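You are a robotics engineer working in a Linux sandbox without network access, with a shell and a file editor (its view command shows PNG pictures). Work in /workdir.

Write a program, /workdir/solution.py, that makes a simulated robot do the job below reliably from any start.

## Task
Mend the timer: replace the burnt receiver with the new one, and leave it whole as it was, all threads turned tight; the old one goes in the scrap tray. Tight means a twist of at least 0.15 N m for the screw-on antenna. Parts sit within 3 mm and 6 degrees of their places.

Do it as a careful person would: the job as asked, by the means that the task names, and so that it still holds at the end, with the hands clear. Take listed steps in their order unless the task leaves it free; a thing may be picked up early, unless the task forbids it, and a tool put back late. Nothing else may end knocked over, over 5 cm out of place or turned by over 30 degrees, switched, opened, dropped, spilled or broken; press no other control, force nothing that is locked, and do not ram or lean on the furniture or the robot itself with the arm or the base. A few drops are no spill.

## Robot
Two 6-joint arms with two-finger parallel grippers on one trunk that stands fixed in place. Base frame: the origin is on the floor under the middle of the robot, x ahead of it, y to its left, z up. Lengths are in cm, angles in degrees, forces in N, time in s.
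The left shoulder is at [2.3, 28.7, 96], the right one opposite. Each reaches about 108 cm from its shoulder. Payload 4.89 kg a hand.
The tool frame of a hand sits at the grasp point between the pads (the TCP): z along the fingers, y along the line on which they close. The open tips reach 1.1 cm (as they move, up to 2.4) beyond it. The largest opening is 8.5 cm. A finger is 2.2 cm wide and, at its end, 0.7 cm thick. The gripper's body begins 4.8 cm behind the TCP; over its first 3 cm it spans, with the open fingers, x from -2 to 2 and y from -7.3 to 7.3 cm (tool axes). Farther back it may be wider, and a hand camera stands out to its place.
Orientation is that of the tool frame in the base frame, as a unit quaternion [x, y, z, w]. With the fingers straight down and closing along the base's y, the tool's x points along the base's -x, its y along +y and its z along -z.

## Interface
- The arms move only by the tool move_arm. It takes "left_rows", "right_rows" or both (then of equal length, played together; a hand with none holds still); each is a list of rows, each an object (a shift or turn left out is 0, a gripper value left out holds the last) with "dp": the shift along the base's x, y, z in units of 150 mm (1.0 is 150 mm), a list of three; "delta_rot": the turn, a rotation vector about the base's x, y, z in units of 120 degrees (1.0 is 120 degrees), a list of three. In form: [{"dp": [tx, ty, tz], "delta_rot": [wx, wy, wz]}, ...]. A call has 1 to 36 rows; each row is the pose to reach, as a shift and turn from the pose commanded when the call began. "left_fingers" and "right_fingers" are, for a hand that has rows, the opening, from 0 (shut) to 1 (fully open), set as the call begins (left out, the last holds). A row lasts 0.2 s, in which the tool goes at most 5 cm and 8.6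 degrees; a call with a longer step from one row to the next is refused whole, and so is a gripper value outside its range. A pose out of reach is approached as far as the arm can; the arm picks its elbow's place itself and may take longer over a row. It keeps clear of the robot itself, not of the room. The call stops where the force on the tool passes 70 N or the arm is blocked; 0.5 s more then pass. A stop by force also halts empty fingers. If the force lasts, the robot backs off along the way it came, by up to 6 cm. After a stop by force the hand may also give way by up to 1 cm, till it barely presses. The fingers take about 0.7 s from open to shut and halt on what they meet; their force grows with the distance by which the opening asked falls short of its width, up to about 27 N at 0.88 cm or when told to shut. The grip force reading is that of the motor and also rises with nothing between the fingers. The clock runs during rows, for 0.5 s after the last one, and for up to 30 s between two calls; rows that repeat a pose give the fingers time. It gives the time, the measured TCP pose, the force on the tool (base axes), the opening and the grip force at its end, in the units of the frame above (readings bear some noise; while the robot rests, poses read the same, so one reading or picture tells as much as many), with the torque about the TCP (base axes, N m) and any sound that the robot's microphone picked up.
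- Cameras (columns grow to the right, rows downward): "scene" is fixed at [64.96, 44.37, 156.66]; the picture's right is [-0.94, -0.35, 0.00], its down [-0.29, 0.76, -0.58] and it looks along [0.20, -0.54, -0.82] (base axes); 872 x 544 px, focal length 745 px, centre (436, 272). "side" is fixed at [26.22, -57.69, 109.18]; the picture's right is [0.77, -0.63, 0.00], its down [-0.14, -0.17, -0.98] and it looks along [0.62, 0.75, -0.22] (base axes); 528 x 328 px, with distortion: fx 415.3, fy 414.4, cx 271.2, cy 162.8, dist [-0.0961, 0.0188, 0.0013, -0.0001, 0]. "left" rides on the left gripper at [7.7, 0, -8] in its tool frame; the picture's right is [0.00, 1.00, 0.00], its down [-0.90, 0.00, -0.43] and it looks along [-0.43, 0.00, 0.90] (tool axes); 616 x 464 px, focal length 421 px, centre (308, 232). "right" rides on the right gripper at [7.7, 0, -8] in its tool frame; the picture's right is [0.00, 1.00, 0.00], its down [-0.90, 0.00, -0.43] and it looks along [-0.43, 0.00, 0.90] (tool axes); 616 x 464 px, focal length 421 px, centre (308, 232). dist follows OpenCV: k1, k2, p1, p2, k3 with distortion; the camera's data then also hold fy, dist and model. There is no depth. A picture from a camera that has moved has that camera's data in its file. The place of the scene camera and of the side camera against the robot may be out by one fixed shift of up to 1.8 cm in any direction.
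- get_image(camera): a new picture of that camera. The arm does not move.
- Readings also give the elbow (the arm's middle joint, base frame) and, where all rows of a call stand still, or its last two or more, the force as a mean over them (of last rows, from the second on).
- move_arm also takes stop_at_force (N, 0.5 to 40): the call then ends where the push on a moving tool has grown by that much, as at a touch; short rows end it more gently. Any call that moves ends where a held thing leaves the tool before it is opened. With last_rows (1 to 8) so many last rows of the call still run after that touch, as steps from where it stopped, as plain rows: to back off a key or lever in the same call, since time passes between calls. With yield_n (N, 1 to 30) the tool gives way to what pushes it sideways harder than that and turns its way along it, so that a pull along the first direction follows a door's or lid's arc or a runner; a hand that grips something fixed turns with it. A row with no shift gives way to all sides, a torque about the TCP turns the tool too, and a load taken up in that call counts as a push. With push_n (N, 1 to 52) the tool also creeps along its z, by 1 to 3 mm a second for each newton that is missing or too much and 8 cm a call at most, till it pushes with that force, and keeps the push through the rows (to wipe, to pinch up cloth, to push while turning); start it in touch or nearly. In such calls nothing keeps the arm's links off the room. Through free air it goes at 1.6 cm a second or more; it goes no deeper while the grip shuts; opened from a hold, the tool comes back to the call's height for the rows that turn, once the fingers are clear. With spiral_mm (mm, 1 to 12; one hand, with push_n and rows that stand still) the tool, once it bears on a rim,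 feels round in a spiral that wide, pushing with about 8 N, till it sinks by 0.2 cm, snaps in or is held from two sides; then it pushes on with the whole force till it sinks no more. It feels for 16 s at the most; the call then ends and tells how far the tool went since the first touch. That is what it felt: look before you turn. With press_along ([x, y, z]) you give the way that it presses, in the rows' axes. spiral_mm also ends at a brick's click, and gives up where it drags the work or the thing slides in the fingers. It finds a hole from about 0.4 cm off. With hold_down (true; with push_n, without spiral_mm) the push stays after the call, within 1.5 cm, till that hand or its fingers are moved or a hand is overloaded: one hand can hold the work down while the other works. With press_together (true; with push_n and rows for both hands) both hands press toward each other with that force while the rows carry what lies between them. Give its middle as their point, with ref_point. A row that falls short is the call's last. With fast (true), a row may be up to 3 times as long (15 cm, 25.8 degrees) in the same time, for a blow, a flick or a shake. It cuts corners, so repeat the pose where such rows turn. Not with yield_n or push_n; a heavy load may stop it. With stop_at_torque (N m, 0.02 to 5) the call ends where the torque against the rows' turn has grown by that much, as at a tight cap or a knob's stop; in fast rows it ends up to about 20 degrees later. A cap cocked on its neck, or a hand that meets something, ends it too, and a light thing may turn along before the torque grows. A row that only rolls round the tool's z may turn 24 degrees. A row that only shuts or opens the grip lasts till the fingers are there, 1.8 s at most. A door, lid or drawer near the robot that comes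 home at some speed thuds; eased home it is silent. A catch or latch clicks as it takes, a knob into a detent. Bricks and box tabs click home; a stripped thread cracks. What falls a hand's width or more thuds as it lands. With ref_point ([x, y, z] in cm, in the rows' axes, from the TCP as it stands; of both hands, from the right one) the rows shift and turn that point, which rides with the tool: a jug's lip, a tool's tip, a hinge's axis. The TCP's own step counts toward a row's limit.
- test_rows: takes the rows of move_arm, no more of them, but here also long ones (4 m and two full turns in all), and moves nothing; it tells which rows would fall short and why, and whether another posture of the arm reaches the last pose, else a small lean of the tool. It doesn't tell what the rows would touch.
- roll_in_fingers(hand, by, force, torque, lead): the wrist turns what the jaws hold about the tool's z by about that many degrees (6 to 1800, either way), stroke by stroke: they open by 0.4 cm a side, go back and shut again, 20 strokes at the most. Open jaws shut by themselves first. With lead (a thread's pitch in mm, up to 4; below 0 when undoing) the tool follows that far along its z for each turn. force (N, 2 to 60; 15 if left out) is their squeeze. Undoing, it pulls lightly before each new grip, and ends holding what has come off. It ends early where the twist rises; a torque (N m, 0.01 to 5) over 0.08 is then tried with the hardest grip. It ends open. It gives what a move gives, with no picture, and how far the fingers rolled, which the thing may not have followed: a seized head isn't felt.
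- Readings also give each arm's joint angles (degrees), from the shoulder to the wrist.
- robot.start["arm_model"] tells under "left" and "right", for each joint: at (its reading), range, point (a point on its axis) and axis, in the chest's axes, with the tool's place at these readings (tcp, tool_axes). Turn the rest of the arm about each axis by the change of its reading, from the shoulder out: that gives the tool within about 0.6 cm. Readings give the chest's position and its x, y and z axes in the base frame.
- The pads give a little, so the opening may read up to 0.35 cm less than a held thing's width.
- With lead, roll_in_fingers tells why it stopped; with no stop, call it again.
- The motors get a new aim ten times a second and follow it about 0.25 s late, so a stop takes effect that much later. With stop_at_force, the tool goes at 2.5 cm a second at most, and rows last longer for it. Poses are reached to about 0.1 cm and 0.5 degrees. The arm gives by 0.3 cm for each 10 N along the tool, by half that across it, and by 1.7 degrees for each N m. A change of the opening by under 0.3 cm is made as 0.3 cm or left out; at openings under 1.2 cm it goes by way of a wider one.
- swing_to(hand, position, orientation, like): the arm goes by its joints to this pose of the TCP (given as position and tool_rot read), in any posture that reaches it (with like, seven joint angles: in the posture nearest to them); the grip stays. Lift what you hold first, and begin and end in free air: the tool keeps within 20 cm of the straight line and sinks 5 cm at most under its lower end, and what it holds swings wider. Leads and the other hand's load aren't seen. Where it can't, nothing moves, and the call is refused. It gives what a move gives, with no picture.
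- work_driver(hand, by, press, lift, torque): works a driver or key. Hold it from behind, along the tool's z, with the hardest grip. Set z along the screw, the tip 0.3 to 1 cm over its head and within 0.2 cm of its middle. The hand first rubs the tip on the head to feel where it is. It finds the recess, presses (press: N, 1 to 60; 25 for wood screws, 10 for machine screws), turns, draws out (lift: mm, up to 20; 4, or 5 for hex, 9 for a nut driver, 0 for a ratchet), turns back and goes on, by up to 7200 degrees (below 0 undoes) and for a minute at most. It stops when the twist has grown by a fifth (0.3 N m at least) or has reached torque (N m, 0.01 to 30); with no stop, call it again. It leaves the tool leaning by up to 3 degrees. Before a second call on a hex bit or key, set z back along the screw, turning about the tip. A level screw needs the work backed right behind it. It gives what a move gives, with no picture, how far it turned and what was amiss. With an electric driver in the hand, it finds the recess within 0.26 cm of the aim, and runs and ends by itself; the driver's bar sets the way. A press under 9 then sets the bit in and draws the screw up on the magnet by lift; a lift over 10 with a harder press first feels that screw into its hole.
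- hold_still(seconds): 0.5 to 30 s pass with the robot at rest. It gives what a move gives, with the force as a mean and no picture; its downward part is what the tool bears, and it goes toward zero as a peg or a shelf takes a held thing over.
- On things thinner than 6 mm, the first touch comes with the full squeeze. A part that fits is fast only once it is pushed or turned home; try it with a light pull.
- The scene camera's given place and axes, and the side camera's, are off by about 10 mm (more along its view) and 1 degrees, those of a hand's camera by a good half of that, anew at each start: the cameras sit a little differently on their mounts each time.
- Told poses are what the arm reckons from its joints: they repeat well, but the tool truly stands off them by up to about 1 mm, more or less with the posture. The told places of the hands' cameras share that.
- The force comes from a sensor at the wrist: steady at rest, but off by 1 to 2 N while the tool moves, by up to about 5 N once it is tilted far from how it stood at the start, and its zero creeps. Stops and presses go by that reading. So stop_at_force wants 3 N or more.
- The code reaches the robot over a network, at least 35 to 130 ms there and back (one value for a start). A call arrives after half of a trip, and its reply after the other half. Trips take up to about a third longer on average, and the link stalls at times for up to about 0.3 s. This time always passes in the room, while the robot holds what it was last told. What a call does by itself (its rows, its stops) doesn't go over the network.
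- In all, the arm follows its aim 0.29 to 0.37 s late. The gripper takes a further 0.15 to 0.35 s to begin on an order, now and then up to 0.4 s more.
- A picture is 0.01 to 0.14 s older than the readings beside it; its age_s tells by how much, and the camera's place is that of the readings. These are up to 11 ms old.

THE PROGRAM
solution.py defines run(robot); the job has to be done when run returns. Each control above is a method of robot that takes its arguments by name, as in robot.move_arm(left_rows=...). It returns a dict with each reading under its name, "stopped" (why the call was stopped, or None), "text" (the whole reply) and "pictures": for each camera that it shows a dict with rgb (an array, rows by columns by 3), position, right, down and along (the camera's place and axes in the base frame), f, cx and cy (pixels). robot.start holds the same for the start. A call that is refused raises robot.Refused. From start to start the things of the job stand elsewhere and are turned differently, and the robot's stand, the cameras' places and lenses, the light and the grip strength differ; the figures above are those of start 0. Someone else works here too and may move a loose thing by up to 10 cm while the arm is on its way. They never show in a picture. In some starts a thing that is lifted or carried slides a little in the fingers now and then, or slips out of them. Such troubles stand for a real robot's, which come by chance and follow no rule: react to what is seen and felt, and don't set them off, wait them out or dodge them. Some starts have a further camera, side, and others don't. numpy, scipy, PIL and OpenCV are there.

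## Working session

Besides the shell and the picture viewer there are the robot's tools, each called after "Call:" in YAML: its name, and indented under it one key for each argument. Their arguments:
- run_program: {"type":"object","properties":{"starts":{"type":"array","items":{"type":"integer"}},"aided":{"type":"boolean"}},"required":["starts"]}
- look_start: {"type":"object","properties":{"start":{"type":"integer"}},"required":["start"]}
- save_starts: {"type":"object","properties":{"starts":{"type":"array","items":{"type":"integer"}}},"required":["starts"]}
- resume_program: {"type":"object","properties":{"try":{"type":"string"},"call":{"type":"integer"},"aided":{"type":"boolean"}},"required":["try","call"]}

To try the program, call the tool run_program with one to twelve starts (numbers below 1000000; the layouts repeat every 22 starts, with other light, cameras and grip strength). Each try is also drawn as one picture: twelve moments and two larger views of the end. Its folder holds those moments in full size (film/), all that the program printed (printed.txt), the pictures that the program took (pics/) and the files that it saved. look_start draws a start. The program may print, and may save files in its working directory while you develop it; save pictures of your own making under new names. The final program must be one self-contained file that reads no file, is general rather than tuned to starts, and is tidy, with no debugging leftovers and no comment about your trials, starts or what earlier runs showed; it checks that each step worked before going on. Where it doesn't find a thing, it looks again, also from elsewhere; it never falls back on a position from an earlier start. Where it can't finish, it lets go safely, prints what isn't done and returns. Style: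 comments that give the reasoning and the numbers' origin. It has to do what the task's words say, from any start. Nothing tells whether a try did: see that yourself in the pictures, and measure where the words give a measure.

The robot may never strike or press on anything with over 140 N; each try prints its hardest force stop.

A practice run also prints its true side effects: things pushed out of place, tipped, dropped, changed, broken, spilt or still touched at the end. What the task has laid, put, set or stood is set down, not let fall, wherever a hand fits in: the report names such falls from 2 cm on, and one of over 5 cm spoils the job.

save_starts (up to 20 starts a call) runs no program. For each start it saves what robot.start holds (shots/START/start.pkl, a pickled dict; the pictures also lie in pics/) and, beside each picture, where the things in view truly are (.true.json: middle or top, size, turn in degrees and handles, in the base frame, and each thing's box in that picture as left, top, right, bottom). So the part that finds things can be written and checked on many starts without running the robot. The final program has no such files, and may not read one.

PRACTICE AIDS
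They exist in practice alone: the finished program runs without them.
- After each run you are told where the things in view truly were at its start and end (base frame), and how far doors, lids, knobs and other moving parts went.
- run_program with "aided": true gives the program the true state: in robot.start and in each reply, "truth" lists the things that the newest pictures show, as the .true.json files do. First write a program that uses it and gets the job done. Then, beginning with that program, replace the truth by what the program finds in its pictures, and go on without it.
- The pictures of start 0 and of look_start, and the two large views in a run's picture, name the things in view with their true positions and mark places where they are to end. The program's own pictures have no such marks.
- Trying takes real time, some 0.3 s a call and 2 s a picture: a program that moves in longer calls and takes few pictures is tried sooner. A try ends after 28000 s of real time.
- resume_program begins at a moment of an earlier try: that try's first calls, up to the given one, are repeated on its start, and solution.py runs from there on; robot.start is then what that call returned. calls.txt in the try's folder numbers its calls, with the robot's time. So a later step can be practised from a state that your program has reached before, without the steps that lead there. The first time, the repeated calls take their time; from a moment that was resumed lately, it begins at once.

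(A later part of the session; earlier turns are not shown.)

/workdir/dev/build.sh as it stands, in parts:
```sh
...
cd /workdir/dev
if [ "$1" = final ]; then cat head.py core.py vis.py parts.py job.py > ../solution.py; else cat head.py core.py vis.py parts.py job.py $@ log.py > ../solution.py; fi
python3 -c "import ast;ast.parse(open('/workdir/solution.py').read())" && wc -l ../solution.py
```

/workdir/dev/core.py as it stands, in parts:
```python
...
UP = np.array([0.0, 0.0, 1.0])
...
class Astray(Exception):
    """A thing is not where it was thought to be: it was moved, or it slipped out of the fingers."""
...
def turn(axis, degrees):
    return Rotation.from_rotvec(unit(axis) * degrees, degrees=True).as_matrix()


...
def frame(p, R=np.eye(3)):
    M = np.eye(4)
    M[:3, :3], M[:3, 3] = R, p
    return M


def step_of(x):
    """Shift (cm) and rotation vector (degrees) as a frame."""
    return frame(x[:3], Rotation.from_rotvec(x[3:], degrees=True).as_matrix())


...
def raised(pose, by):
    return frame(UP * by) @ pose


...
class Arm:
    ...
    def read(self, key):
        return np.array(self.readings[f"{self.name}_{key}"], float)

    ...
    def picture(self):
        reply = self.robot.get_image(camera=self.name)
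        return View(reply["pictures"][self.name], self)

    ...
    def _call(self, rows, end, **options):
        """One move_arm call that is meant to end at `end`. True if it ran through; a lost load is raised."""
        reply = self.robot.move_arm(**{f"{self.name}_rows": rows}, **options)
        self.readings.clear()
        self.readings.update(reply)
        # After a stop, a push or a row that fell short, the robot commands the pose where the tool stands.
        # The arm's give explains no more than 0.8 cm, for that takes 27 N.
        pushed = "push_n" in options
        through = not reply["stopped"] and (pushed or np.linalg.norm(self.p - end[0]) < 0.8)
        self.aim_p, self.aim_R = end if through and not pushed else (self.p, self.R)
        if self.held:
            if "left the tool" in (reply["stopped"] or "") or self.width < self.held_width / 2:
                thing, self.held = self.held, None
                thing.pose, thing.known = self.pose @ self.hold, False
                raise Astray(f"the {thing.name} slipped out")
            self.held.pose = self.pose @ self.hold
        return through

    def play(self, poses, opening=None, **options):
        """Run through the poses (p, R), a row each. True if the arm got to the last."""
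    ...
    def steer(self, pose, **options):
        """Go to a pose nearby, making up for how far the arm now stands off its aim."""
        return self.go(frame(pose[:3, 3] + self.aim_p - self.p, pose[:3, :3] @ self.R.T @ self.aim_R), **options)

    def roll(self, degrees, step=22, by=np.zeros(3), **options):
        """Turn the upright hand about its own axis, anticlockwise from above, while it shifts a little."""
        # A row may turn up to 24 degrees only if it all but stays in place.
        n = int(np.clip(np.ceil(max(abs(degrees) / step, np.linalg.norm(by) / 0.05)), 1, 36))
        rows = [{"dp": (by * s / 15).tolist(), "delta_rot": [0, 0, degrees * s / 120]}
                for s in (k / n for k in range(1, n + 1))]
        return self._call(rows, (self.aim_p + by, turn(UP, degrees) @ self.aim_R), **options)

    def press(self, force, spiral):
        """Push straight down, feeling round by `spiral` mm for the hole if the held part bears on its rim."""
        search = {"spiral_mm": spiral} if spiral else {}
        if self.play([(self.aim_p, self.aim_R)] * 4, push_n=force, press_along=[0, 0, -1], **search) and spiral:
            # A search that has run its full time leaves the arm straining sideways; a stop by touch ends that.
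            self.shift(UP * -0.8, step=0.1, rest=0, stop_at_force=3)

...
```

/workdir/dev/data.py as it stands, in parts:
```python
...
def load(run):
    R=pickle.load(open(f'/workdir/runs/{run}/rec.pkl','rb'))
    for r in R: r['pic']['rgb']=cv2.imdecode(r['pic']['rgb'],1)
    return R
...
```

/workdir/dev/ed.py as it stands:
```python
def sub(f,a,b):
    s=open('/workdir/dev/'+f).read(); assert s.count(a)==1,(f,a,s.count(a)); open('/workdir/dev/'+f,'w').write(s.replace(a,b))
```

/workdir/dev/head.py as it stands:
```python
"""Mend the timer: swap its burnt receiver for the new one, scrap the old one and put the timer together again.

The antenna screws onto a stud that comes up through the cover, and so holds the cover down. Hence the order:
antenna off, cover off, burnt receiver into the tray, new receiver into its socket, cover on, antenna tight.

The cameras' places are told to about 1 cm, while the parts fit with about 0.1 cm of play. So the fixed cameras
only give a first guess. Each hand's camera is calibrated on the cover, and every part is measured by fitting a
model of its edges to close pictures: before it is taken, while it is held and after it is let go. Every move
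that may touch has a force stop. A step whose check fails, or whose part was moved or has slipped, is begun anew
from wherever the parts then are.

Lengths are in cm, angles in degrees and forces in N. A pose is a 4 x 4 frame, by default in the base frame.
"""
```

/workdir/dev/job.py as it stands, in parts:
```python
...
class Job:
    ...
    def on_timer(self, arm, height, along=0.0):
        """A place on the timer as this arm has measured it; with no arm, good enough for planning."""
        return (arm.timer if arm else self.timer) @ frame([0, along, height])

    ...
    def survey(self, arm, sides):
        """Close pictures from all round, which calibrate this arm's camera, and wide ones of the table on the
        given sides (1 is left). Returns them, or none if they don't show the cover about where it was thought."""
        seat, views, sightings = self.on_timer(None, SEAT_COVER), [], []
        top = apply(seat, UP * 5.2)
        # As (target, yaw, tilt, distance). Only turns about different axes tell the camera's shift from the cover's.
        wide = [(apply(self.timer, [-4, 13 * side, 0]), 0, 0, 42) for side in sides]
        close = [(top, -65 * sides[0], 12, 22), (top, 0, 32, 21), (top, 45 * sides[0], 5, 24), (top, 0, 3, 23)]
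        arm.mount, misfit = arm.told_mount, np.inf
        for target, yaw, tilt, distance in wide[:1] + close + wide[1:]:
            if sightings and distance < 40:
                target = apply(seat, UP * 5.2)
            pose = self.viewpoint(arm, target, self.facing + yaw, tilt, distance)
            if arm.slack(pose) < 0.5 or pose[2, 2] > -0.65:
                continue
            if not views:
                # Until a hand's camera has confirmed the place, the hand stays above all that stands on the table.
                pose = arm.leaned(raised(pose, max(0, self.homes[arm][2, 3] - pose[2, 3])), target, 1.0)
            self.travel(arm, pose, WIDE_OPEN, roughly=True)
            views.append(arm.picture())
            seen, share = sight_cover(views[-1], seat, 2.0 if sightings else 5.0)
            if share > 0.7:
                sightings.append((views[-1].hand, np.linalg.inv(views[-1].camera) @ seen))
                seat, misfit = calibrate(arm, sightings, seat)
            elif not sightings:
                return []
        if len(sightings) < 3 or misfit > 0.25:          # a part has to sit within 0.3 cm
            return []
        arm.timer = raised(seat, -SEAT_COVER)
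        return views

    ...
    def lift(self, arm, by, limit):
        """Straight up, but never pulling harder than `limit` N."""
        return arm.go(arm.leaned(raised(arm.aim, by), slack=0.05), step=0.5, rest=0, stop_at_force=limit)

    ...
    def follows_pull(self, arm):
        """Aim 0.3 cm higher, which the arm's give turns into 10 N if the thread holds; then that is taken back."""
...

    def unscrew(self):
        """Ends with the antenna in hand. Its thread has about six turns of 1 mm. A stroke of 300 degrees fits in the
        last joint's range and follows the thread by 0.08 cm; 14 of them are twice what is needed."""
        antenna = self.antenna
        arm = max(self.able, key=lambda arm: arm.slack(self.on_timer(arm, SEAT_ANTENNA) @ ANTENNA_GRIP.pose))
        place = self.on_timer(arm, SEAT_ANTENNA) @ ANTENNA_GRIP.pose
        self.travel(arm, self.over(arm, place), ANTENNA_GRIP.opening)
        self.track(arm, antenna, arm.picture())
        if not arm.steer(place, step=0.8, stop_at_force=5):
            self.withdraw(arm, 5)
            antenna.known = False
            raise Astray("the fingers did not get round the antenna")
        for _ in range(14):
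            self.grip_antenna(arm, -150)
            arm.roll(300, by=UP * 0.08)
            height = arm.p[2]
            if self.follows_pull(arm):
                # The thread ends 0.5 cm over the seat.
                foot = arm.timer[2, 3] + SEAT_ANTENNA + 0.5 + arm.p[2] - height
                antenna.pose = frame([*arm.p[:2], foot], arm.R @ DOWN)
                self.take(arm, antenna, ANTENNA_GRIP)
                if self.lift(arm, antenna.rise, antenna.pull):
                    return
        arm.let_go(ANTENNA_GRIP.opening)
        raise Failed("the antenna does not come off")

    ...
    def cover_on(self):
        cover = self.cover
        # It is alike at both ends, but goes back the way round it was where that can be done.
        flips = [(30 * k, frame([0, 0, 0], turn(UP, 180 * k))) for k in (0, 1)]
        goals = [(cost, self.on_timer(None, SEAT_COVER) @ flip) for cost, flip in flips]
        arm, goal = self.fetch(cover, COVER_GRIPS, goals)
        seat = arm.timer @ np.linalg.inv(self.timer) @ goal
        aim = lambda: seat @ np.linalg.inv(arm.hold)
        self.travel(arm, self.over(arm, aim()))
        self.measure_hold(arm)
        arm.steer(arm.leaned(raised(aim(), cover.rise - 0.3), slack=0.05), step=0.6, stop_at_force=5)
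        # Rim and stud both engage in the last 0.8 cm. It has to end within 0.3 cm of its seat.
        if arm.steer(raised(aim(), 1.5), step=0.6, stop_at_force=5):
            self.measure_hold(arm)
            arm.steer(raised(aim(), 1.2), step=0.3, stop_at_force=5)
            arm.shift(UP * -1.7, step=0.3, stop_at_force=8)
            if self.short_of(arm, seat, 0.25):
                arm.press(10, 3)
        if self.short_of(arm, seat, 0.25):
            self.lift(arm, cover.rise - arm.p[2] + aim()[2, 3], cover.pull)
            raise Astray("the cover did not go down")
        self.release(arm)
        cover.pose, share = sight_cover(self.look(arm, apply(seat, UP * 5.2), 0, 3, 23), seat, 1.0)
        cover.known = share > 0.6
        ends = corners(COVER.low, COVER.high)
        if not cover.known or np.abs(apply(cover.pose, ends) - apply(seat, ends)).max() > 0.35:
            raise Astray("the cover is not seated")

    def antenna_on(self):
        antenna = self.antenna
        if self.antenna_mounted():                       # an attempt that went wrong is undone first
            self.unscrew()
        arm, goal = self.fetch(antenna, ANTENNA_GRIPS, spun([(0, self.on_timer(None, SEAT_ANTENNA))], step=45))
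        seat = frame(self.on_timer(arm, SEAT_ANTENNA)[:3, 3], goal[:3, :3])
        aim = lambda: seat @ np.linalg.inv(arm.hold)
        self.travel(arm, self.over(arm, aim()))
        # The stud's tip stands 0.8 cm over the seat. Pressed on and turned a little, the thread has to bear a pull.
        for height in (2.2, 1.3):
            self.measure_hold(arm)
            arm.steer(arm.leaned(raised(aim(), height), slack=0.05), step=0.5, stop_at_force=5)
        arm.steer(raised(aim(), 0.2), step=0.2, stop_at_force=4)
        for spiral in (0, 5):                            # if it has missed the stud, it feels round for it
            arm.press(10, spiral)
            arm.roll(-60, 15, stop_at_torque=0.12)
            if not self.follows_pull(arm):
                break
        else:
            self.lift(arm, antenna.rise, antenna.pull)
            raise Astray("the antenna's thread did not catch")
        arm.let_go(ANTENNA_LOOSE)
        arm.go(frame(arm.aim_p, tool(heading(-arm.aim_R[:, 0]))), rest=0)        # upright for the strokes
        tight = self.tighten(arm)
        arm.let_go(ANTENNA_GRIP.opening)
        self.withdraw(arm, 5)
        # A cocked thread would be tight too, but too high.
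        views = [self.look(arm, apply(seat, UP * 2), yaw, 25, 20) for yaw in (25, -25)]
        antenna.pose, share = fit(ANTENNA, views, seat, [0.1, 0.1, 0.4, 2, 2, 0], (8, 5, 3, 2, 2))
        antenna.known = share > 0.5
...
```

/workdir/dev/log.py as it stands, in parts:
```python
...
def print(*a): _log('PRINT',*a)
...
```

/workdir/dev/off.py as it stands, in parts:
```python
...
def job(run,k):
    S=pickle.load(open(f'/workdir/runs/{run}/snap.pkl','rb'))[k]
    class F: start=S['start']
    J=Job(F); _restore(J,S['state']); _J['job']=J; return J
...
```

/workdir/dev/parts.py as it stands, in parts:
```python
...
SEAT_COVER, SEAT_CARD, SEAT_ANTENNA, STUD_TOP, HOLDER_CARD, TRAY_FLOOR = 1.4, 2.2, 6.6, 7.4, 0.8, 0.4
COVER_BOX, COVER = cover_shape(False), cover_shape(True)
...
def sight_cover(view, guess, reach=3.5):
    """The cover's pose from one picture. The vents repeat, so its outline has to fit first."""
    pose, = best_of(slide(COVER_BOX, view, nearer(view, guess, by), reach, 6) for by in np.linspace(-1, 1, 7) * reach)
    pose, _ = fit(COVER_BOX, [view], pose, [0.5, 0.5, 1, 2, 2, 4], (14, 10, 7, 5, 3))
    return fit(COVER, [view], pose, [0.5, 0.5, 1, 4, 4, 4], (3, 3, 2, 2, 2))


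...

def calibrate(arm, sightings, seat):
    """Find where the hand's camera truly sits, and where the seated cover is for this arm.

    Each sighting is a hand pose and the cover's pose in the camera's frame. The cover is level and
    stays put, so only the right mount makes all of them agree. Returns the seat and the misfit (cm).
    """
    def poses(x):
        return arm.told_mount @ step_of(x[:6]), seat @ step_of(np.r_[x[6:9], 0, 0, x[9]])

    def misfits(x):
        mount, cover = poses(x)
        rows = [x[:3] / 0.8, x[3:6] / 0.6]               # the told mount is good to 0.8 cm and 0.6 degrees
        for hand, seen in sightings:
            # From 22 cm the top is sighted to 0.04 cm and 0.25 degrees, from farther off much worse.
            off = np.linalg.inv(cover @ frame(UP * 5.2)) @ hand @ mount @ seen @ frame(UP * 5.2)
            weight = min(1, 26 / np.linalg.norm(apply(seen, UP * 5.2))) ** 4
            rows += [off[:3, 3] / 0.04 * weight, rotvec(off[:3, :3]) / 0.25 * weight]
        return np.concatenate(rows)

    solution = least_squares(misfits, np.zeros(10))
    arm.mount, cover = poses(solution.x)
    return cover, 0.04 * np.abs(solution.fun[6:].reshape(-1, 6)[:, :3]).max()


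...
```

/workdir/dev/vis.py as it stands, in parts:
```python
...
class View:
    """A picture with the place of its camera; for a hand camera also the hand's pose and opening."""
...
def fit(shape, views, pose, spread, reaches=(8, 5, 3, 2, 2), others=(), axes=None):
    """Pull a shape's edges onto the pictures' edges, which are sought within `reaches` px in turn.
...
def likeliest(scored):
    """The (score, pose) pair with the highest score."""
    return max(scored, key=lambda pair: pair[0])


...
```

```bash
cd /workdir/dev; cat > e_v7.py <<'EOF'
from ed import sub
sub('parts.py','''    """The cover's pose from one picture. The vents repeat, so its outline has to fit first."""''','''    """(share, pose) of the cover in one picture. Its outline is fitted first; the vents repeat every 0.6 cm
    and could hold the fit one step off, so it is also tried that far to either side."""''')
sub('parts.py','''    return fit(COVER, [view], pose, [0.5, 0.5, 1, 4, 4, 4], (3, 3, 2, 2, 2))''','''    return likeliest(fit(COVER, [view], pose @ frame([0, y, 0]), [0.5, 0.5, 1, 4, 4, 4], (3, 3, 2, 2, 2))[::-1]
                     for y in (0, -0.6, 0.6))''')
sub('parts.py','''def calibrate(arm, sightings, seat):
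    """Find where the hand's camera truly sits, and where the seated cover is for this arm.

    Each sighting is a hand pose and the cover's pose in the camera's frame. The cover is level and
    stays put, so only the right mount makes all of them agree. Returns the seat and the misfit (cm).
    """
''','''def calibrate(arm, sightings, seat):
    """Find where the hand's camera truly sits, and where the seated cover is for this arm.

    Each sighting is a view and the cover's pose in it. The cover is level and stays put, so only the right
    mount makes all of them agree. Returns the seat and the misfit (cm).
    """
    sightings = [(view.hand, np.linalg.inv(view.camera) @ seen) for view, seen in sightings]

''')
sub('job.py','''        seat, views, sightings = self.on_timer(None, SEAT_COVER), [], []
''','''        seat, views = self.on_timer(None, SEAT_COVER), []
''')
sub('job.py','''        arm.mount, misfit = arm.told_mount, np.inf
''','''        arm.mount, misfit, sightings = arm.told_mount, np.inf, []
''')
sub('job.py','''            seen, share = sight_cover(views[-1], seat, 2.0 if sightings else 5.0)
            if share > 0.7:
                sightings.append((views[-1].hand, np.linalg.inv(views[-1].camera) @ seen))
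                seat, misfit = calibrate(arm, sightings, seat)
            elif not sightings:
                return []
        if len(sightings) < 3 or misfit > 0.25:          # a part has to sit within 0.3 cm
            return []
''','''            # The earlier pictures are sighted anew too, since the guess gets better with each one.
            fits = [sight_cover(view, seat, 2.0 if sightings else 5.0) for view in views]
            sightings = [(view, seen) for view, (share, seen) in zip(views, fits) if share > 0.7]
            if not sightings:
                return []
            seat, misfit = calibrate(arm, sightings, seat)
        if len(sightings) < 3 or misfit > 0.1:           # the parts have about 0.1 cm of play
            return []
''')
sub('job.py','''cover.pose, share = sight_cover(''','''share, cover.pose = sight_cover(''')
sub('core.py','''        search = {"spiral_mm": spiral} if spiral else {}
        if self.play([(self.aim_p, self.aim_R)] * 4, push_n=force, press_along=[0, 0, -1], **search) and spiral:
            # A search that has run its full time leaves the arm straining sideways; a stop by touch ends that.
''','''        if self.play([(self.aim_p, self.aim_R)] * 3, push_n=force, spiral_mm=spiral, press_along=[0, 0, -1]):
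            # A search that has run its full time leaves the arm straining; a stop by touch ends that.
''')
sub('core.py','''        # After a stop, a push or a row that fell short, the robot commands the pose where the tool stands.
        # The arm's give explains no more than 0.8 cm, for that takes 27 N.
        pushed = "push_n" in options
        through = not reply["stopped"] and (pushed or np.linalg.norm(self.p - end[0]) < 0.8)
        self.aim_p, self.aim_R = end if through and not pushed else (self.p, self.R)
''','''        # After a stop or a row that fell short, the robot commands the pose where the tool stands.
        # The arm's give explains no more than 0.8 cm, for that takes 27 N; a push goes where it has to.
        if "push_n" in options:
            end = self.p, self.R
        through = not reply["stopped"] and np.linalg.norm(self.p - end[0]) < 0.8
        self.aim_p, self.aim_R = end if through else (self.p, self.R)
''')
sub('job.py','''        arm.steer(raised(aim(), 0.2), step=0.2, stop_at_force=4)
        for spiral in (0, 5):                            # if it has missed the stud, it feels round for it
            arm.press(10, spiral)
            arm.roll(-60, 15, stop_at_torque=0.12)
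            if not self.follows_pull(arm):
                break
        else:
            self.lift(arm, antenna.rise, antenna.pull)
            raise Astray("the antenna's thread did not catch")
''','''        arm.steer(raised(aim(), -0.2), step=0.12, stop_at_force=8)
        if not self.catches(arm):
            arm.press(10, 5)                             # it has missed the stud, so it feels round for it
            if not self.catches(arm):
                self.lift(arm, antenna.rise, antenna.pull)
                raise Astray("the antenna's thread did not catch")
''')
sub('job.py','''        # The stud's tip stands 0.8 cm over the seat. Pressed on and turned a little, the thread has to bear a pull.
''','''        # The stud's tip stands 0.8 cm over the seat.
''')
sub('job.py','''    def unscrew(self):''','''    def catches(self, arm):
        """Whether the thread of the antenna, pressed on and turned a little, bears a pull."""
        arm.roll(-60, 15, stop_at_torque=0.12)
        return not self.follows_pull(arm)

    def unscrew(self):''')
EOF
python3 e_v7.py && ./build.sh && awk 'length>120' head.py core.py vis.py parts.py job.py
cat > cal3.py <<'EOF'
exec(open('/workdir/dev/tl.py').read().split("if __name__")[0])
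from multiprocessing import Pool
cv2.setNumThreads(1)
def one(run):
    rng=np.random.default_rng(1)
    R=[r for r in load(run) if r['tag']=='find_timer']; J=job(run,1); out=[]
    tr=next(t for r in R for t in r['truth'] if t['name']=='timer cover' and 'centre' in t)
    true=frame(np.array(tr['centre'])-UP*2.6,turn(UP,tr['yaw']+90))
    for A in J.able:
        V=[]
        for r in R:
            if r['hand']==A.name: v=View(r['pic'],A); v.hand,v.width=frame(r['p'],r['R']),r['w']; V.append(v)
        for noise in (0,1.5):
            seat=true@step_of(np.r_[rng.normal(size=3)*noise,0,0,rng.normal()*noise*1.5]); A.mount=A.told_mount; sightings=[]; t0=time.process_time()
            for k in range(len(V)):
                views=V[:k+1]
                fits=[sight_cover(view,seat,2.0 if sightings else 5.0) for view in views]
                sightings=[(view,seen) for view,(share,seen) in zip(views,fits) if share>.7]
                if not sightings: break
                seat,mis=calibrate(A,sightings,seat)
            out.append(f"{run} {A.name[0]} n{noise} {len(sightings)}/{len(V)} err {seat[:3,3]-true[:3,3]} mis {mis if sightings else 9:.3f} minshare {min(f[0] for f in fits):.2f} {time.process_time()-t0:.1f}s")
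    return out
if __name__=='__main__':
    runs=[os.path.basename(d) for p in sys.argv[1:] for d in sorted(glob.glob('/workdir/runs/'+p))]
    with Pool(os.cpu_count()) as P:
        for o in P.imap(one,runs): print('\n'.join(o),flush=True)
EOF
nproc; OMP_NUM_THREADS=1 OPENBLAS_NUM_THREADS=1 timeout 570 python3 cal3.py '025_*' '028_*' '029_*' > /tmp/cal3.txt; python3 - <<'EOF'
import re,numpy as np
L=open('/tmp/cal3.txt').read().splitlines(); E=[]
for l in L:
    e=np.array(re.search(r'err \[(.*?)\]',l)[1].split(),float); m=float(re.search(r'mis (\S+)',l)[1]); s=float(re.search(r'minshare (\S+)',l)[1]); E.append([*e,m,s])
    if np.abs(e).max()>.11 or m>.065 or s<.85: print(l)
E=np.array(E); print(len(E),E.mean(0).round(3),E.std(0).round(3),L[-1])
EOF
```

```text
1924 ../solution.py
2
025_start54 r n0 5/5 err [ 0.02 -0.13  0.01] mis 0.034 minshare 0.95 1.3s
025_start54 r n1.5 5/5 err [ 0.02 -0.13  0.01] mis 0.034 minshare 0.95 1.6s
028_start71 r n0 5/5 err [0.01 0.03 0.25] mis 0.047 minshare 0.91 1.3s
028_start71 r n1.5 5/5 err [0.01 0.03 0.25] mis 0.047 minshare 0.91 1.4s
028_start73 r n0 5/5 err [ 0.02 -0.03  0.14] mis 0.033 minshare 0.91 0.9s
028_start73 r n1.5 5/5 err [ 0.02 -0.03  0.14] mis 0.034 minshare 0.91 1.0s
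028_start75 r n0 5/5 err [-0.04  0.02  0.12] mis 0.030 minshare 0.94 1.0s
028_start75 r n1.5 5/5 err [-0.04  0.02  0.12] mis 0.030 minshare 0.94 0.9s
029_start71 r n0 5/5 err [0.02 0.01 0.22] mis 0.060 minshare 0.91 1.1s
029_start71 r n1.5 5/5 err [0.02 0.01 0.22] mis 0.059 minshare 0.91 0.9s
029_start87 l n0 5/5 err [ 0.03 -0.03  0.16] mis 0.031 minshare 0.92 0.9s
029_start87 l n1.5 5/5 err [ 0.03 -0.03  0.16] mis 0.026 minshare 0.92 0.9s
136 [ 0.    -0.015  0.037  0.036  0.936] [0.035 0.041 0.059 0.008 0.02 ] 029_start87 r n1.5 5/5 err [-0.01 -0.01  0.  ] mis 0.029 minshare 0.94 0.9s
```

Call:
run_program:
  starts: [84,83,61,88,89,90,91,92,94,95,96,97]
  aided: true

```text
start 84: the program ran to its end; ended at 456 s after 230 calls; force stops 0; side effects: none; picture: runs/030_start84/film.png
truly, at the start (base frame, cm): timer cover middle [87.5, 0.0, 78.0], turned -90.0 degrees; receiver middle [81.1, 20.1, 76.7], turned -56.0 degrees; screw-on antenna middle [87.5, 0.0, 82.6], turned -90.0 degrees; scrap tray top [77.7, 2.1, 74.4], turned -67.0 degrees; knurled nut middle [77.0, 42.7, 74.6], turned -90.0 degrees; knurled nut middle [77.0, 48.3, 74.6], turned -90.0 degrees; card holder middle [81.1, 20.1, 74.7], turned -56.0 degrees; contact board middle [85.5, 45.5, 74.8], turned -96.0 degrees; scrap tray middle [77.7, 2.1, 75.2], turned -67.0 degrees
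truly, at the end (base frame, cm): timer cover middle [87.5, 0.0, 78.0], turned -90.0 degrees; receiver middle [87.5, -2.6, 78.1], turned -90.0 degrees; screw-on antenna middle [87.5, 0.0, 82.6], turned -10.0 degrees; burnt receiver middle [78.2, 1.1, 74.8], turned -69.0 degrees; scrap tray top [77.7, 2.1, 74.4], turned -67.0 degrees
[] ['The timer is mended.']

start 83: the program ran to its end; ended at 424 s after 226 calls; force stops 0; side effects: none; picture: runs/030_start83/film.png
truly, at the start (base frame, cm): timer cover middle [82.5, 5.0, 78.0], turned -90.0 degrees; receiver middle [92.5, 25.6, 76.7], turned -99.0 degrees; screw-on antenna middle [82.5, 5.0, 82.6], turned -90.0 degrees; scrap tray top [82.0, -14.0, 74.4], turned -90.0 degrees; scrap tray middle [82.0, -14.0, 75.2], turned -90.0 degrees; knurled nut middle [72.0, 47.7, 74.6], turned -90.0 degrees; knurled nut middle [72.0, 53.3, 74.6], turned -90.0 degrees; contact board middle [80.5, 50.5, 74.8], turned -96.0 degrees; cell spacer middle [91.0, 50.5, 74.6], turned -86.0 degrees
truly, at the end (base frame, cm): timer cover middle [82.5, 5.0, 78.0], turned -90.0 degrees; receiver middle [82.5, 2.4, 78.1], turned -90.0 degrees; screw-on antenna middle [82.5, 5.0, 82.6], turned -14.0 degrees; burnt receiver middle [82.6, -12.9, 74.8], turned -117.0 degrees; scrap tray top [82.0, -14.0, 74.4], turned -90.0 degrees
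[] ['The timer is mended.']

start 61: the program ran to its end; ended at 435 s after 227 calls; force stops 0; side effects: none; picture: runs/030_start61/film.png
truly, at the start (base frame, cm): timer cover middle [82.5, 5.0, 78.0], turned -90.0 degrees; receiver middle [92.5, 25.6, 76.7], turned -99.0 degrees; screw-on antenna middle [82.5, 5.0, 82.6], turned -90.0 degrees; scrap tray top [82.0, -14.0, 74.4], turned -90.0 degrees; knurled nut middle [72.0, 47.7, 74.6], turned -90.0 degrees; card holder middle [92.5, 25.6, 74.7], turned -99.0 degrees; contact board middle [80.5, 50.5, 74.8], turned -96.0 degrees; knurled nut middle [72.0, 53.3, 74.6], turned -90.0 degrees; scrap tray middle [82.0, -14.0, 75.2], turned -90.0 degrees; cell spacer middle [91.0, 50.5, 74.6], turned -86.0 degrees
truly, at the end (base frame, cm): timer cover middle [82.6, 5.0, 78.0], turned -90.0 degrees; receiver middle [82.5, 2.4, 78.1], turned -90.0 degrees; screw-on antenna middle [82.5, 5.0, 82.6], turned -22.0 degrees; burnt receiver middle [81.4, -15.0, 74.8], turned -120.0 degrees; scrap tray top [82.0, -14.0, 74.4], turned -90.0 degrees; knurled nut middle [72.0, 47.7, 74.6], turned -90.0 degrees; knurled nut middle [72.0, 53.3, 74.6], turned -90.0 degrees
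[] ['The timer is mended.']

start 88: the program ran to its end; ended at 433 s after 223 calls; force stops 0; side effects: none; picture: runs/030_start88/film.png
truly, at the start (base frame, cm): timer cover middle [82.5, 0.0, 78.0], turned -90.0 degrees; receiver middle [74.1, 18.4, 76.7], turned -75.0 degrees; screw-on antenna middle [82.5, 0.0, 82.6], turned -90.0 degrees; scrap tray top [82.0, -19.0, 74.4], turned -90.0 degrees; card holder middle [74.1, 18.4, 74.7], turned -75.0 degrees; knurled nut middle [72.0, 42.7, 74.6], turned -90.0 degrees; knurled nut middle [72.0, 48.3, 74.6], turned -90.0 degrees; scrap tray middle [82.0, -19.0, 75.2], turned -90.0 degrees; contact board middle [80.5, 45.5, 74.8], turned -96.0 degrees
truly, at the end (base frame, cm): timer cover middle [82.5, -0.1, 78.0], turned -90.0 degrees; receiver middle [82.5, 5.8, 78.1], turned -90.0 degrees; receiver middle [82.5, -2.6, 78.1], turned -90.0 degrees; screw-on antenna middle [82.5, 0.0, 82.6], turned -51.0 degrees; burnt receiver middle [82.7, -17.8, 74.8], turned -114.0 degrees; scrap tray top [82.0, -19.0, 74.4], turned -90.0 degrees; knurled nut middle [72.0, 42.7, 74.6], turned -90.0 degrees; knurled nut middle [72.0, 48.3, 74.6], turned -90.0 degrees
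[] ['The timer is mended.']

start 89: the program ran to its end; ended at 432 s after 223 calls; force stops 0; side effects: none; picture: runs/030_start89/film.png
truly, at the start (base frame, cm): timer cover middle [77.5, 0.0, 78.0], turned -90.0 degrees; receiver middle [74.6, 16.3, 76.7], turned -80.0 degrees; screw-on antenna middle [77.5, 0.0, 82.6], turned -90.0 degrees; scrap tray top [83.1, -14.0, 74.4], turned 170.0 degrees; card holder middle [74.6, 16.3, 74.7], turned -80.0 degrees; knurled nut middle [67.0, 42.7, 74.6], turned -90.0 degrees
truly, at the end (base frame, cm): timer cover middle [77.5, -0.1, 78.0], turned -90.0 degrees; receiver middle [77.5, 5.8, 78.1], turned -90.0 degrees; receiver middle [77.5, -2.6, 78.1], turned -90.0 degrees; screw-on antenna middle [77.5, 0.0, 82.6], turned -50.0 degrees; burnt receiver middle [83.9, -13.9, 74.8], turned -18.0 degrees; scrap tray top [83.1, -14.0, 74.4], turned 170.0 degrees; knurled nut middle [67.0, 42.7, 74.6], turned -90.0 degrees; knurled nut middle [67.0, 48.3, 74.6], turned -90.0 degrees
[] ['The timer is mended.']

start 90: the program ran to its end; ended at 423 s after 225 calls; force stops 0; side effects: none; picture: runs/030_start90/film.png
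truly, at the start (base frame, cm): timer cover middle [87.5, -5.0, 78.0], turned -90.0 degrees; receiver middle [79.9, 8.9, 76.7], turned -95.0 degrees; screw-on antenna middle [87.5, -5.0, 82.6], turned -90.0 degrees; scrap tray top [87.0, -24.0, 74.4], turned -90.0 degrees; card holder middle [79.9, 8.9, 74.7], turned -95.0 degrees; knurled nut middle [77.0, 37.7, 74.6], turned -90.0 degrees; knurled nut middle [77.0, 43.3, 74.6], turned -90.0 degrees; contact board middle [85.5, 40.5, 74.8], turned -96.0 degrees
truly, at the end (base frame, cm): timer cover middle [87.5, -5.1, 78.0], turned -90.0 degrees; receiver middle [87.5, 0.8, 78.1], turned -90.0 degrees; receiver middle [87.5, -2.4, 78.1], turned -90.0 degrees; receiver middle [87.5, -7.6, 78.1], turned -90.0 degrees; receiver middle [87.5, -10.8, 78.1], turned -90.0 degrees; screw-on antenna middle [87.5, -5.0, 82.6], turned -46.0 degrees; burnt receiver middle [87.0, -22.7, 74.8], turned -87.0 degrees; scrap tray top [87.0, -24.0, 74.4], turned -90.0 degrees
[] ['The timer is mended.']

start 91: the program ran to its end; ended at 427 s after 225 calls; force stops 0; side effects: none; picture: runs/030_start91/film.png
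truly, at the start (base frame, cm): timer cover middle [82.5, 10.0, 78.0], turned -90.0 degrees; receiver middle [82.4, 26.2, 76.7], turned -94.0 degrees; screw-on antenna middle [82.5, 10.0, 82.6], turned -90.0 degrees; scrap tray top [78.3, -4.8, 74.4], turned 158.0 degrees; card holder middle [82.4, 26.2, 74.7], turned -94.0 degrees; scrap tray middle [78.3, -4.8, 75.2], turned 158.0 degrees
truly, at the end (base frame, cm): timer cover middle [82.5, 9.9, 78.0], turned -90.0 degrees; receiver middle [82.5, 7.4, 78.1], turned -90.0 degrees; screw-on antenna middle [82.5, 10.0, 82.6], turned -20.0 degrees; burnt receiver middle [78.1, -5.1, 74.8], turned -115.0 degrees; scrap tray top [78.3, -4.8, 74.4], turned 158.0 degrees
[] ['The timer is mended.']

start 92: the program ran to its end; ended at 437 s after 226 calls; force stops 0; side effects: none; picture: runs/030_start92/film.png
truly, at the start (base frame, cm): timer cover middle [87.5, 5.0, 78.0], turned -90.0 degrees; receiver middle [76.0, 24.9, 76.7], turned -78.0 degrees; screw-on antenna middle [87.5, 5.0, 82.6], turned -90.0 degrees; scrap tray top [87.0, -14.0, 74.4], turned -90.0 degrees; card holder middle [76.0, 24.9, 74.7], turned -78.0 degrees; knurled nut middle [77.0, 47.7, 74.6], turned -90.0 degrees; knurled nut middle [77.0, 53.3, 74.6], turned -90.0 degrees
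truly, at the end (base frame, cm): timer cover middle [87.5, 4.9, 78.0], turned -90.0 degrees; receiver middle [87.5, 2.4, 78.1], turned -90.0 degrees; screw-on antenna middle [87.5, 5.0, 82.6], turned -18.0 degrees; burnt receiver middle [87.7, -12.8, 74.8], turned -118.0 degrees; scrap tray top [87.0, -14.0, 74.4], turned -90.0 degrees
[] ['The timer is mended.']

start 94: the program ran to its end; ended at 456 s after 240 calls; force stops 0; side effects: none; picture: runs/030_start94/film.png
truly, at the start (base frame, cm): timer cover middle [82.5, 5.0, 78.0], turned -90.0 degrees; receiver middle [69.9, 23.9, 76.7], turned -111.0 degrees; screw-on antenna middle [82.5, 5.0, 82.6], turned -90.0 degrees; scrap tray top [82.0, -14.0, 74.4], turned -90.0 degrees; card holder middle [69.9, 23.9, 74.7], turned -111.0 degrees
truly, at the end (base frame, cm): timer cover middle [82.5, 5.0, 78.0], turned -90.0 degrees; receiver middle [82.5, 2.4, 78.1], turned -90.0 degrees; screw-on antenna middle [82.5, 5.0, 82.6], turned -18.0 degrees; burnt receiver middle [82.6, -13.0, 74.8], turned -113.0 degrees; scrap tray top [82.0, -14.0, 74.4], turned -90.0 degrees
['cover_on Astray the cover slipped out share 1.00'] ['The timer is mended.']

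start 95: the program ran to its end; ended at 419 s after 226 calls; force stops 0; side effects: none; picture: runs/030_start95/film.png
truly, at the start (base frame, cm): timer cover middle [82.5, 5.0, 78.0], turned -90.0 degrees; receiver middle [89.6, 24.5, 76.7], turned -53.0 degrees; screw-on antenna middle [82.5, 5.0, 82.6], turned -90.0 degrees; scrap tray top [72.8, 12.1, 74.4], turned -176.0 degrees; knurled nut middle [72.0, 47.7, 74.6], turned -90.0 degrees; knurled nut middle [72.0, 53.3, 74.6], turned -90.0 degrees; contact board middle [80.5, 50.5, 74.8], turned -96.0 degrees
truly, at the end (base frame, cm): timer cover middle [82.5, 5.0, 78.0], turned -90.0 degrees; receiver middle [82.5, 2.4, 78.1], turned -90.0 degrees; screw-on antenna middle [82.5, 5.0, 82.6], turned -16.0 degrees; burnt receiver middle [73.5, 12.6, 74.8], turned -65.0 degrees; scrap tray top [72.8, 12.1, 74.4], turned -176.0 degrees
[] ['The timer is mended.']

start 96: the program ran to its end; ended at 440 s after 228 calls; force stops 0; side effects: none; picture: runs/030_start96/film.png
truly, at the start (base frame, cm): timer cover middle [87.5, 0.0, 78.0], turned -90.0 degrees; receiver middle [93.3, 15.3, 76.7], turned -115.0 degrees; screw-on antenna middle [87.5, 0.0, 82.6], turned -90.0 degrees; scrap tray top [87.0, -19.0, 74.4], turned -90.0 degrees; knurled nut middle [77.0, 42.7, 74.6], turned -90.0 degrees
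truly, at the end (base frame, cm): timer cover middle [87.5, 0.0, 78.0], turned -90.0 degrees; receiver middle [87.5, 5.8, 78.1], turned -90.0 degrees; receiver middle [87.5, 2.6, 78.1], turned -90.0 degrees; receiver middle [87.5, -2.6, 78.1], turned -90.0 degrees; receiver middle [87.5, -5.8, 78.1], turned -90.0 degrees; screw-on antenna middle [87.5, 0.0, 82.6], turned -54.0 degrees; burnt receiver middle [86.9, -20.0, 74.8], turned -92.0 degrees; scrap tray top [87.0, -19.0, 74.4], turned -90.0 degrees
[] ['The timer is mended.']

start 97: the program ran to its end; ended at 467 s after 234 calls; force stops 0; side effects: none; picture: runs/030_start97/film.png
truly, at the start (base frame, cm): timer cover middle [77.5, 5.0, 78.0], turned -90.0 degrees; receiver middle [66.1, 20.5, 76.7], turned -106.0 degrees; screw-on antenna middle [77.5, 5.0, 82.6], turned -90.0 degrees; scrap tray top [77.0, -14.0, 74.4], turned -90.0 degrees; card holder middle [66.1, 20.5, 74.7], turned -106.0 degrees; knurled nut middle [67.0, 47.7, 74.6], turned -90.0 degrees; lap timer leaflet middle [95.3, 13.3, 87.3], turned -90.0 degrees; contact board middle [75.5, 50.5, 74.8], turned -96.0 degrees; knurled nut middle [67.0, 53.3, 74.6], turned -90.0 degrees
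truly, at the end (base frame, cm): timer cover middle [77.5, 4.9, 78.0], turned -90.0 degrees; receiver middle [77.5, 2.4, 78.1], turned -90.0 degrees; screw-on antenna middle [77.5, 5.0, 82.6], turned -76.0 degrees; burnt receiver middle [77.3, -13.6, 74.8], turned -117.0 degrees; scrap tray top [77.0, -14.0, 74.4], turned -90.0 degrees; knurled nut middle [67.0, 47.7, 74.6], turned -90.0 degrees; knurled nut middle [67.0, 53.3, 74.6], turned -90.0 degrees; card holder middle [66.1, 20.5, 74.7], turned -106.0 degrees
[] ['The timer is mended.']
```

```bash
cd /workdir/runs; cat > ../dev/audit.py <<'EOF'
import re,glob,sys,numpy as np
for f in sorted(glob.glob('/workdir/runs/'+sys.argv[1]+'/log.txt')):
    step='';rows=[]
    for l in open(f):
        if l.startswith('STEP'): step=l.split()[1]
        m=re.match(r'\s+([lr]) #(\d+) t(\S+) n(\d+) (\{.*\})? ?p\[(.*?)\] e\[(.*?)\] F\[(.*?)\] Mz(\S+) w(\S+) ?(.*)',l)
        if m: rows.append((step,m[5] or '',np.array(m[7].split(),float),np.array(m[8].split(),float),float(m[9]),m[11],int(m[4])))
    a=[r for r in rows if r[0]=='antenna_on']
    k=max([i for i,r in enumerate(a) if 'torque grew' in r[5]],default=0)
    tw=[]
    for r in a[k+1:]:
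        if r[6]==1 and not r[1]: tw.append(r[4])
        elif tw: break
    print(f.split('/')[-2],'twist',tw,'stops',sum('torque grew' in r[5] for r in a),'| maxF',{s:round(max(np.linalg.norm(r[3]) for r in rows if r[0]==s)) for s in ('antenna_off','cover_off','burnt_out','new_in','cover_on','antenna_on') if any(r[0]==s for r in rows)}.values(),'press',[r[0][:5] for r in rows if 'push_n' in r[1]])
EOF
python3 ../dev/audit.py '030_*'; cat 030_start94/printed.txt | head; grep -B6 -A14 '!!' 030_start94/log.txt | cut -c1-220
```

```text
030_start61 twist [0.05, 0.04, 0.23, 0.27, 0.29, 0.24, 0.33, 0.33] stops 1 | maxF dict_values([8, 2, 10, 2, 6]) press ['new_i']
030_start83 twist [0.01, 0.12, 0.19, 0.22, 0.3, 0.37] stops 1 | maxF dict_values([8, 2, 10, 2, 6]) press ['new_i']
030_start84 twist [0.05, 0.2, 0.23, 0.25, 0.37] stops 1 | maxF dict_values([8, 3, 9, 2, 10]) press ['new_i']
030_start88 twist [0.15, 0.15, 0.26, 0.32, 0.36] stops 1 | maxF dict_values([9, 2, 9, 2, 6]) press ['new_i']
030_start89 twist [0.07, 0.22, 0.18, 0.3, 0.33] stops 1 | maxF dict_values([9, 2, 8, 2, 6]) press ['new_i']
030_start90 twist [0.18, 0.16, 0.19, 0.26, 0.28, 0.4] stops 1 | maxF dict_values([7, 1, 11, 1, 6]) press ['new_i']
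030_start91 twist [0.18, 0.22, 0.24, 0.24, 0.29, 0.31] stops 1 | maxF dict_values([8, 2, 8, 2, 8]) press ['new_i']
030_start92 twist [0.13, 0.15, 0.15, 0.21, 0.3, 0.38] stops 1 | maxF dict_values([8, 1, 9, 2, 8]) press ['new_i']
030_start94 twist [0.14, 0.17, 0.24, 0.24, 0.29, 0.39] stops 1 | maxF dict_values([8, 1, 10, 1, 5]) press ['new_i']
030_start95 twist [0.12, 0.19, 0.17, 0.28, 0.27, 0.4] stops 1 | maxF dict_values([8, 1, 10, 1, 6]) press ['new_i']
030_start96 twist [0.14, 0.16, 0.22, 0.28, 0.27, 0.3, 0.37] stops 1 | maxF dict_values([8, 2, 10, 2, 6]) press ['new_i']
030_start97 twist [0.1, 0.16, 0.21, 0.1, 0.23, 0.35, 0.44] stops 1 | maxF dict_values([8, 2, 8, 2, 8]) press ['new_i', 'anten']
['cover_on Astray the cover slipped out share 1.00'] ['The timer is mended.']
    l #146 t271.4 n10 {'top_at_force': 5} p[71.62  4.94 78.19] e[ 0.08 -0.06 -0.11] F[-0.2  0.2  0.4] Mz-0.02 w8.08  
   pic 36
   track cover at [71.57  4.97 76.73] yaw -0.2 tilt 0.0 ERR [-0.03 -0.03  0.13] dyaw -0.2 truetilt 0 share 1.00 0.0s
    l #148 t273.6 n1 {'left_fingers': 0.0} p[71.62  4.95 78.21] e[ 0.08 -0.05 -0.09] F[0.  0.4 0.4] Mz-0.03 w5.59  
   take left hold [ 0.02 -0.    1.48] grip [  0.   0. -90.] 8.0 share 0.00 0.0s
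    l #149 t276.1 n14 {'top_at_force': 15} p[71.6   4.95 83.  ] e[ 0.06 -0.05 -2.1 ] F[ 0.3  0.4 -0.2] Mz-0.03 w2.33 stopped in row 10 (left hand): the held thing left the tool; the commanded pose is now the measured one
  !! cover_on Astray the cover slipped out share 1.00
PRINT Again, since the cover slipped out.
STEP cover_on [] snap 7 call 149
STEP find ['cover'] snap 7 call 149
    l #150 t277.0 n1  p[71.59  4.97 85.13] e[-0.01  0.02  0.03] F[ 0.3  0.  -0.1] Mz-0.04 w0.0  
    l #151 t280.6 n15 {'left_fingers': 1.0} p[72.09  4.94 97.76] e[-0.01  0.01  0.06] F[ 0.3  1.1 -0.2] Mz-0.01 w8.52  
   pic 37
    l #153 t283.2 n9 {'left_fingers': 1.0} p[68.16  0.54 94.31] e[0.02 0.   0.03] F[0.3 0.3 0.2] Mz-0.03 w8.52  
   pic 38
    l #155 t285.8 n9 {'left_fingers': 1.0} p[75.66  4.96 94.86] e[-0.04 -0.01  0.05] F[0.1 1.  0. ] Mz0.03 w8.52  
   pic 39
    l #157 t288.4 n9 {'left_fingers': 1.0} p[68.06  9.43 94.31] e[-0.01 -0.01  0.03] F[ 0.1 -0.5  0. ] Mz-0.02 w8.52  
   pic 40
   inspect cover spot [71.84  5.02 75.5 ] -> share 0.99 at [71.36  5.03 76.72] z [0.01 0.   1.  ] share 1.00 10.1s
   find cover at [71.36  5.03 76.72] yaw -0.2 tilt 0.3 ERR [-0.04  0.03  0.12] dyaw -0.2 truetilt 0 share 1.00 10.2s
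```

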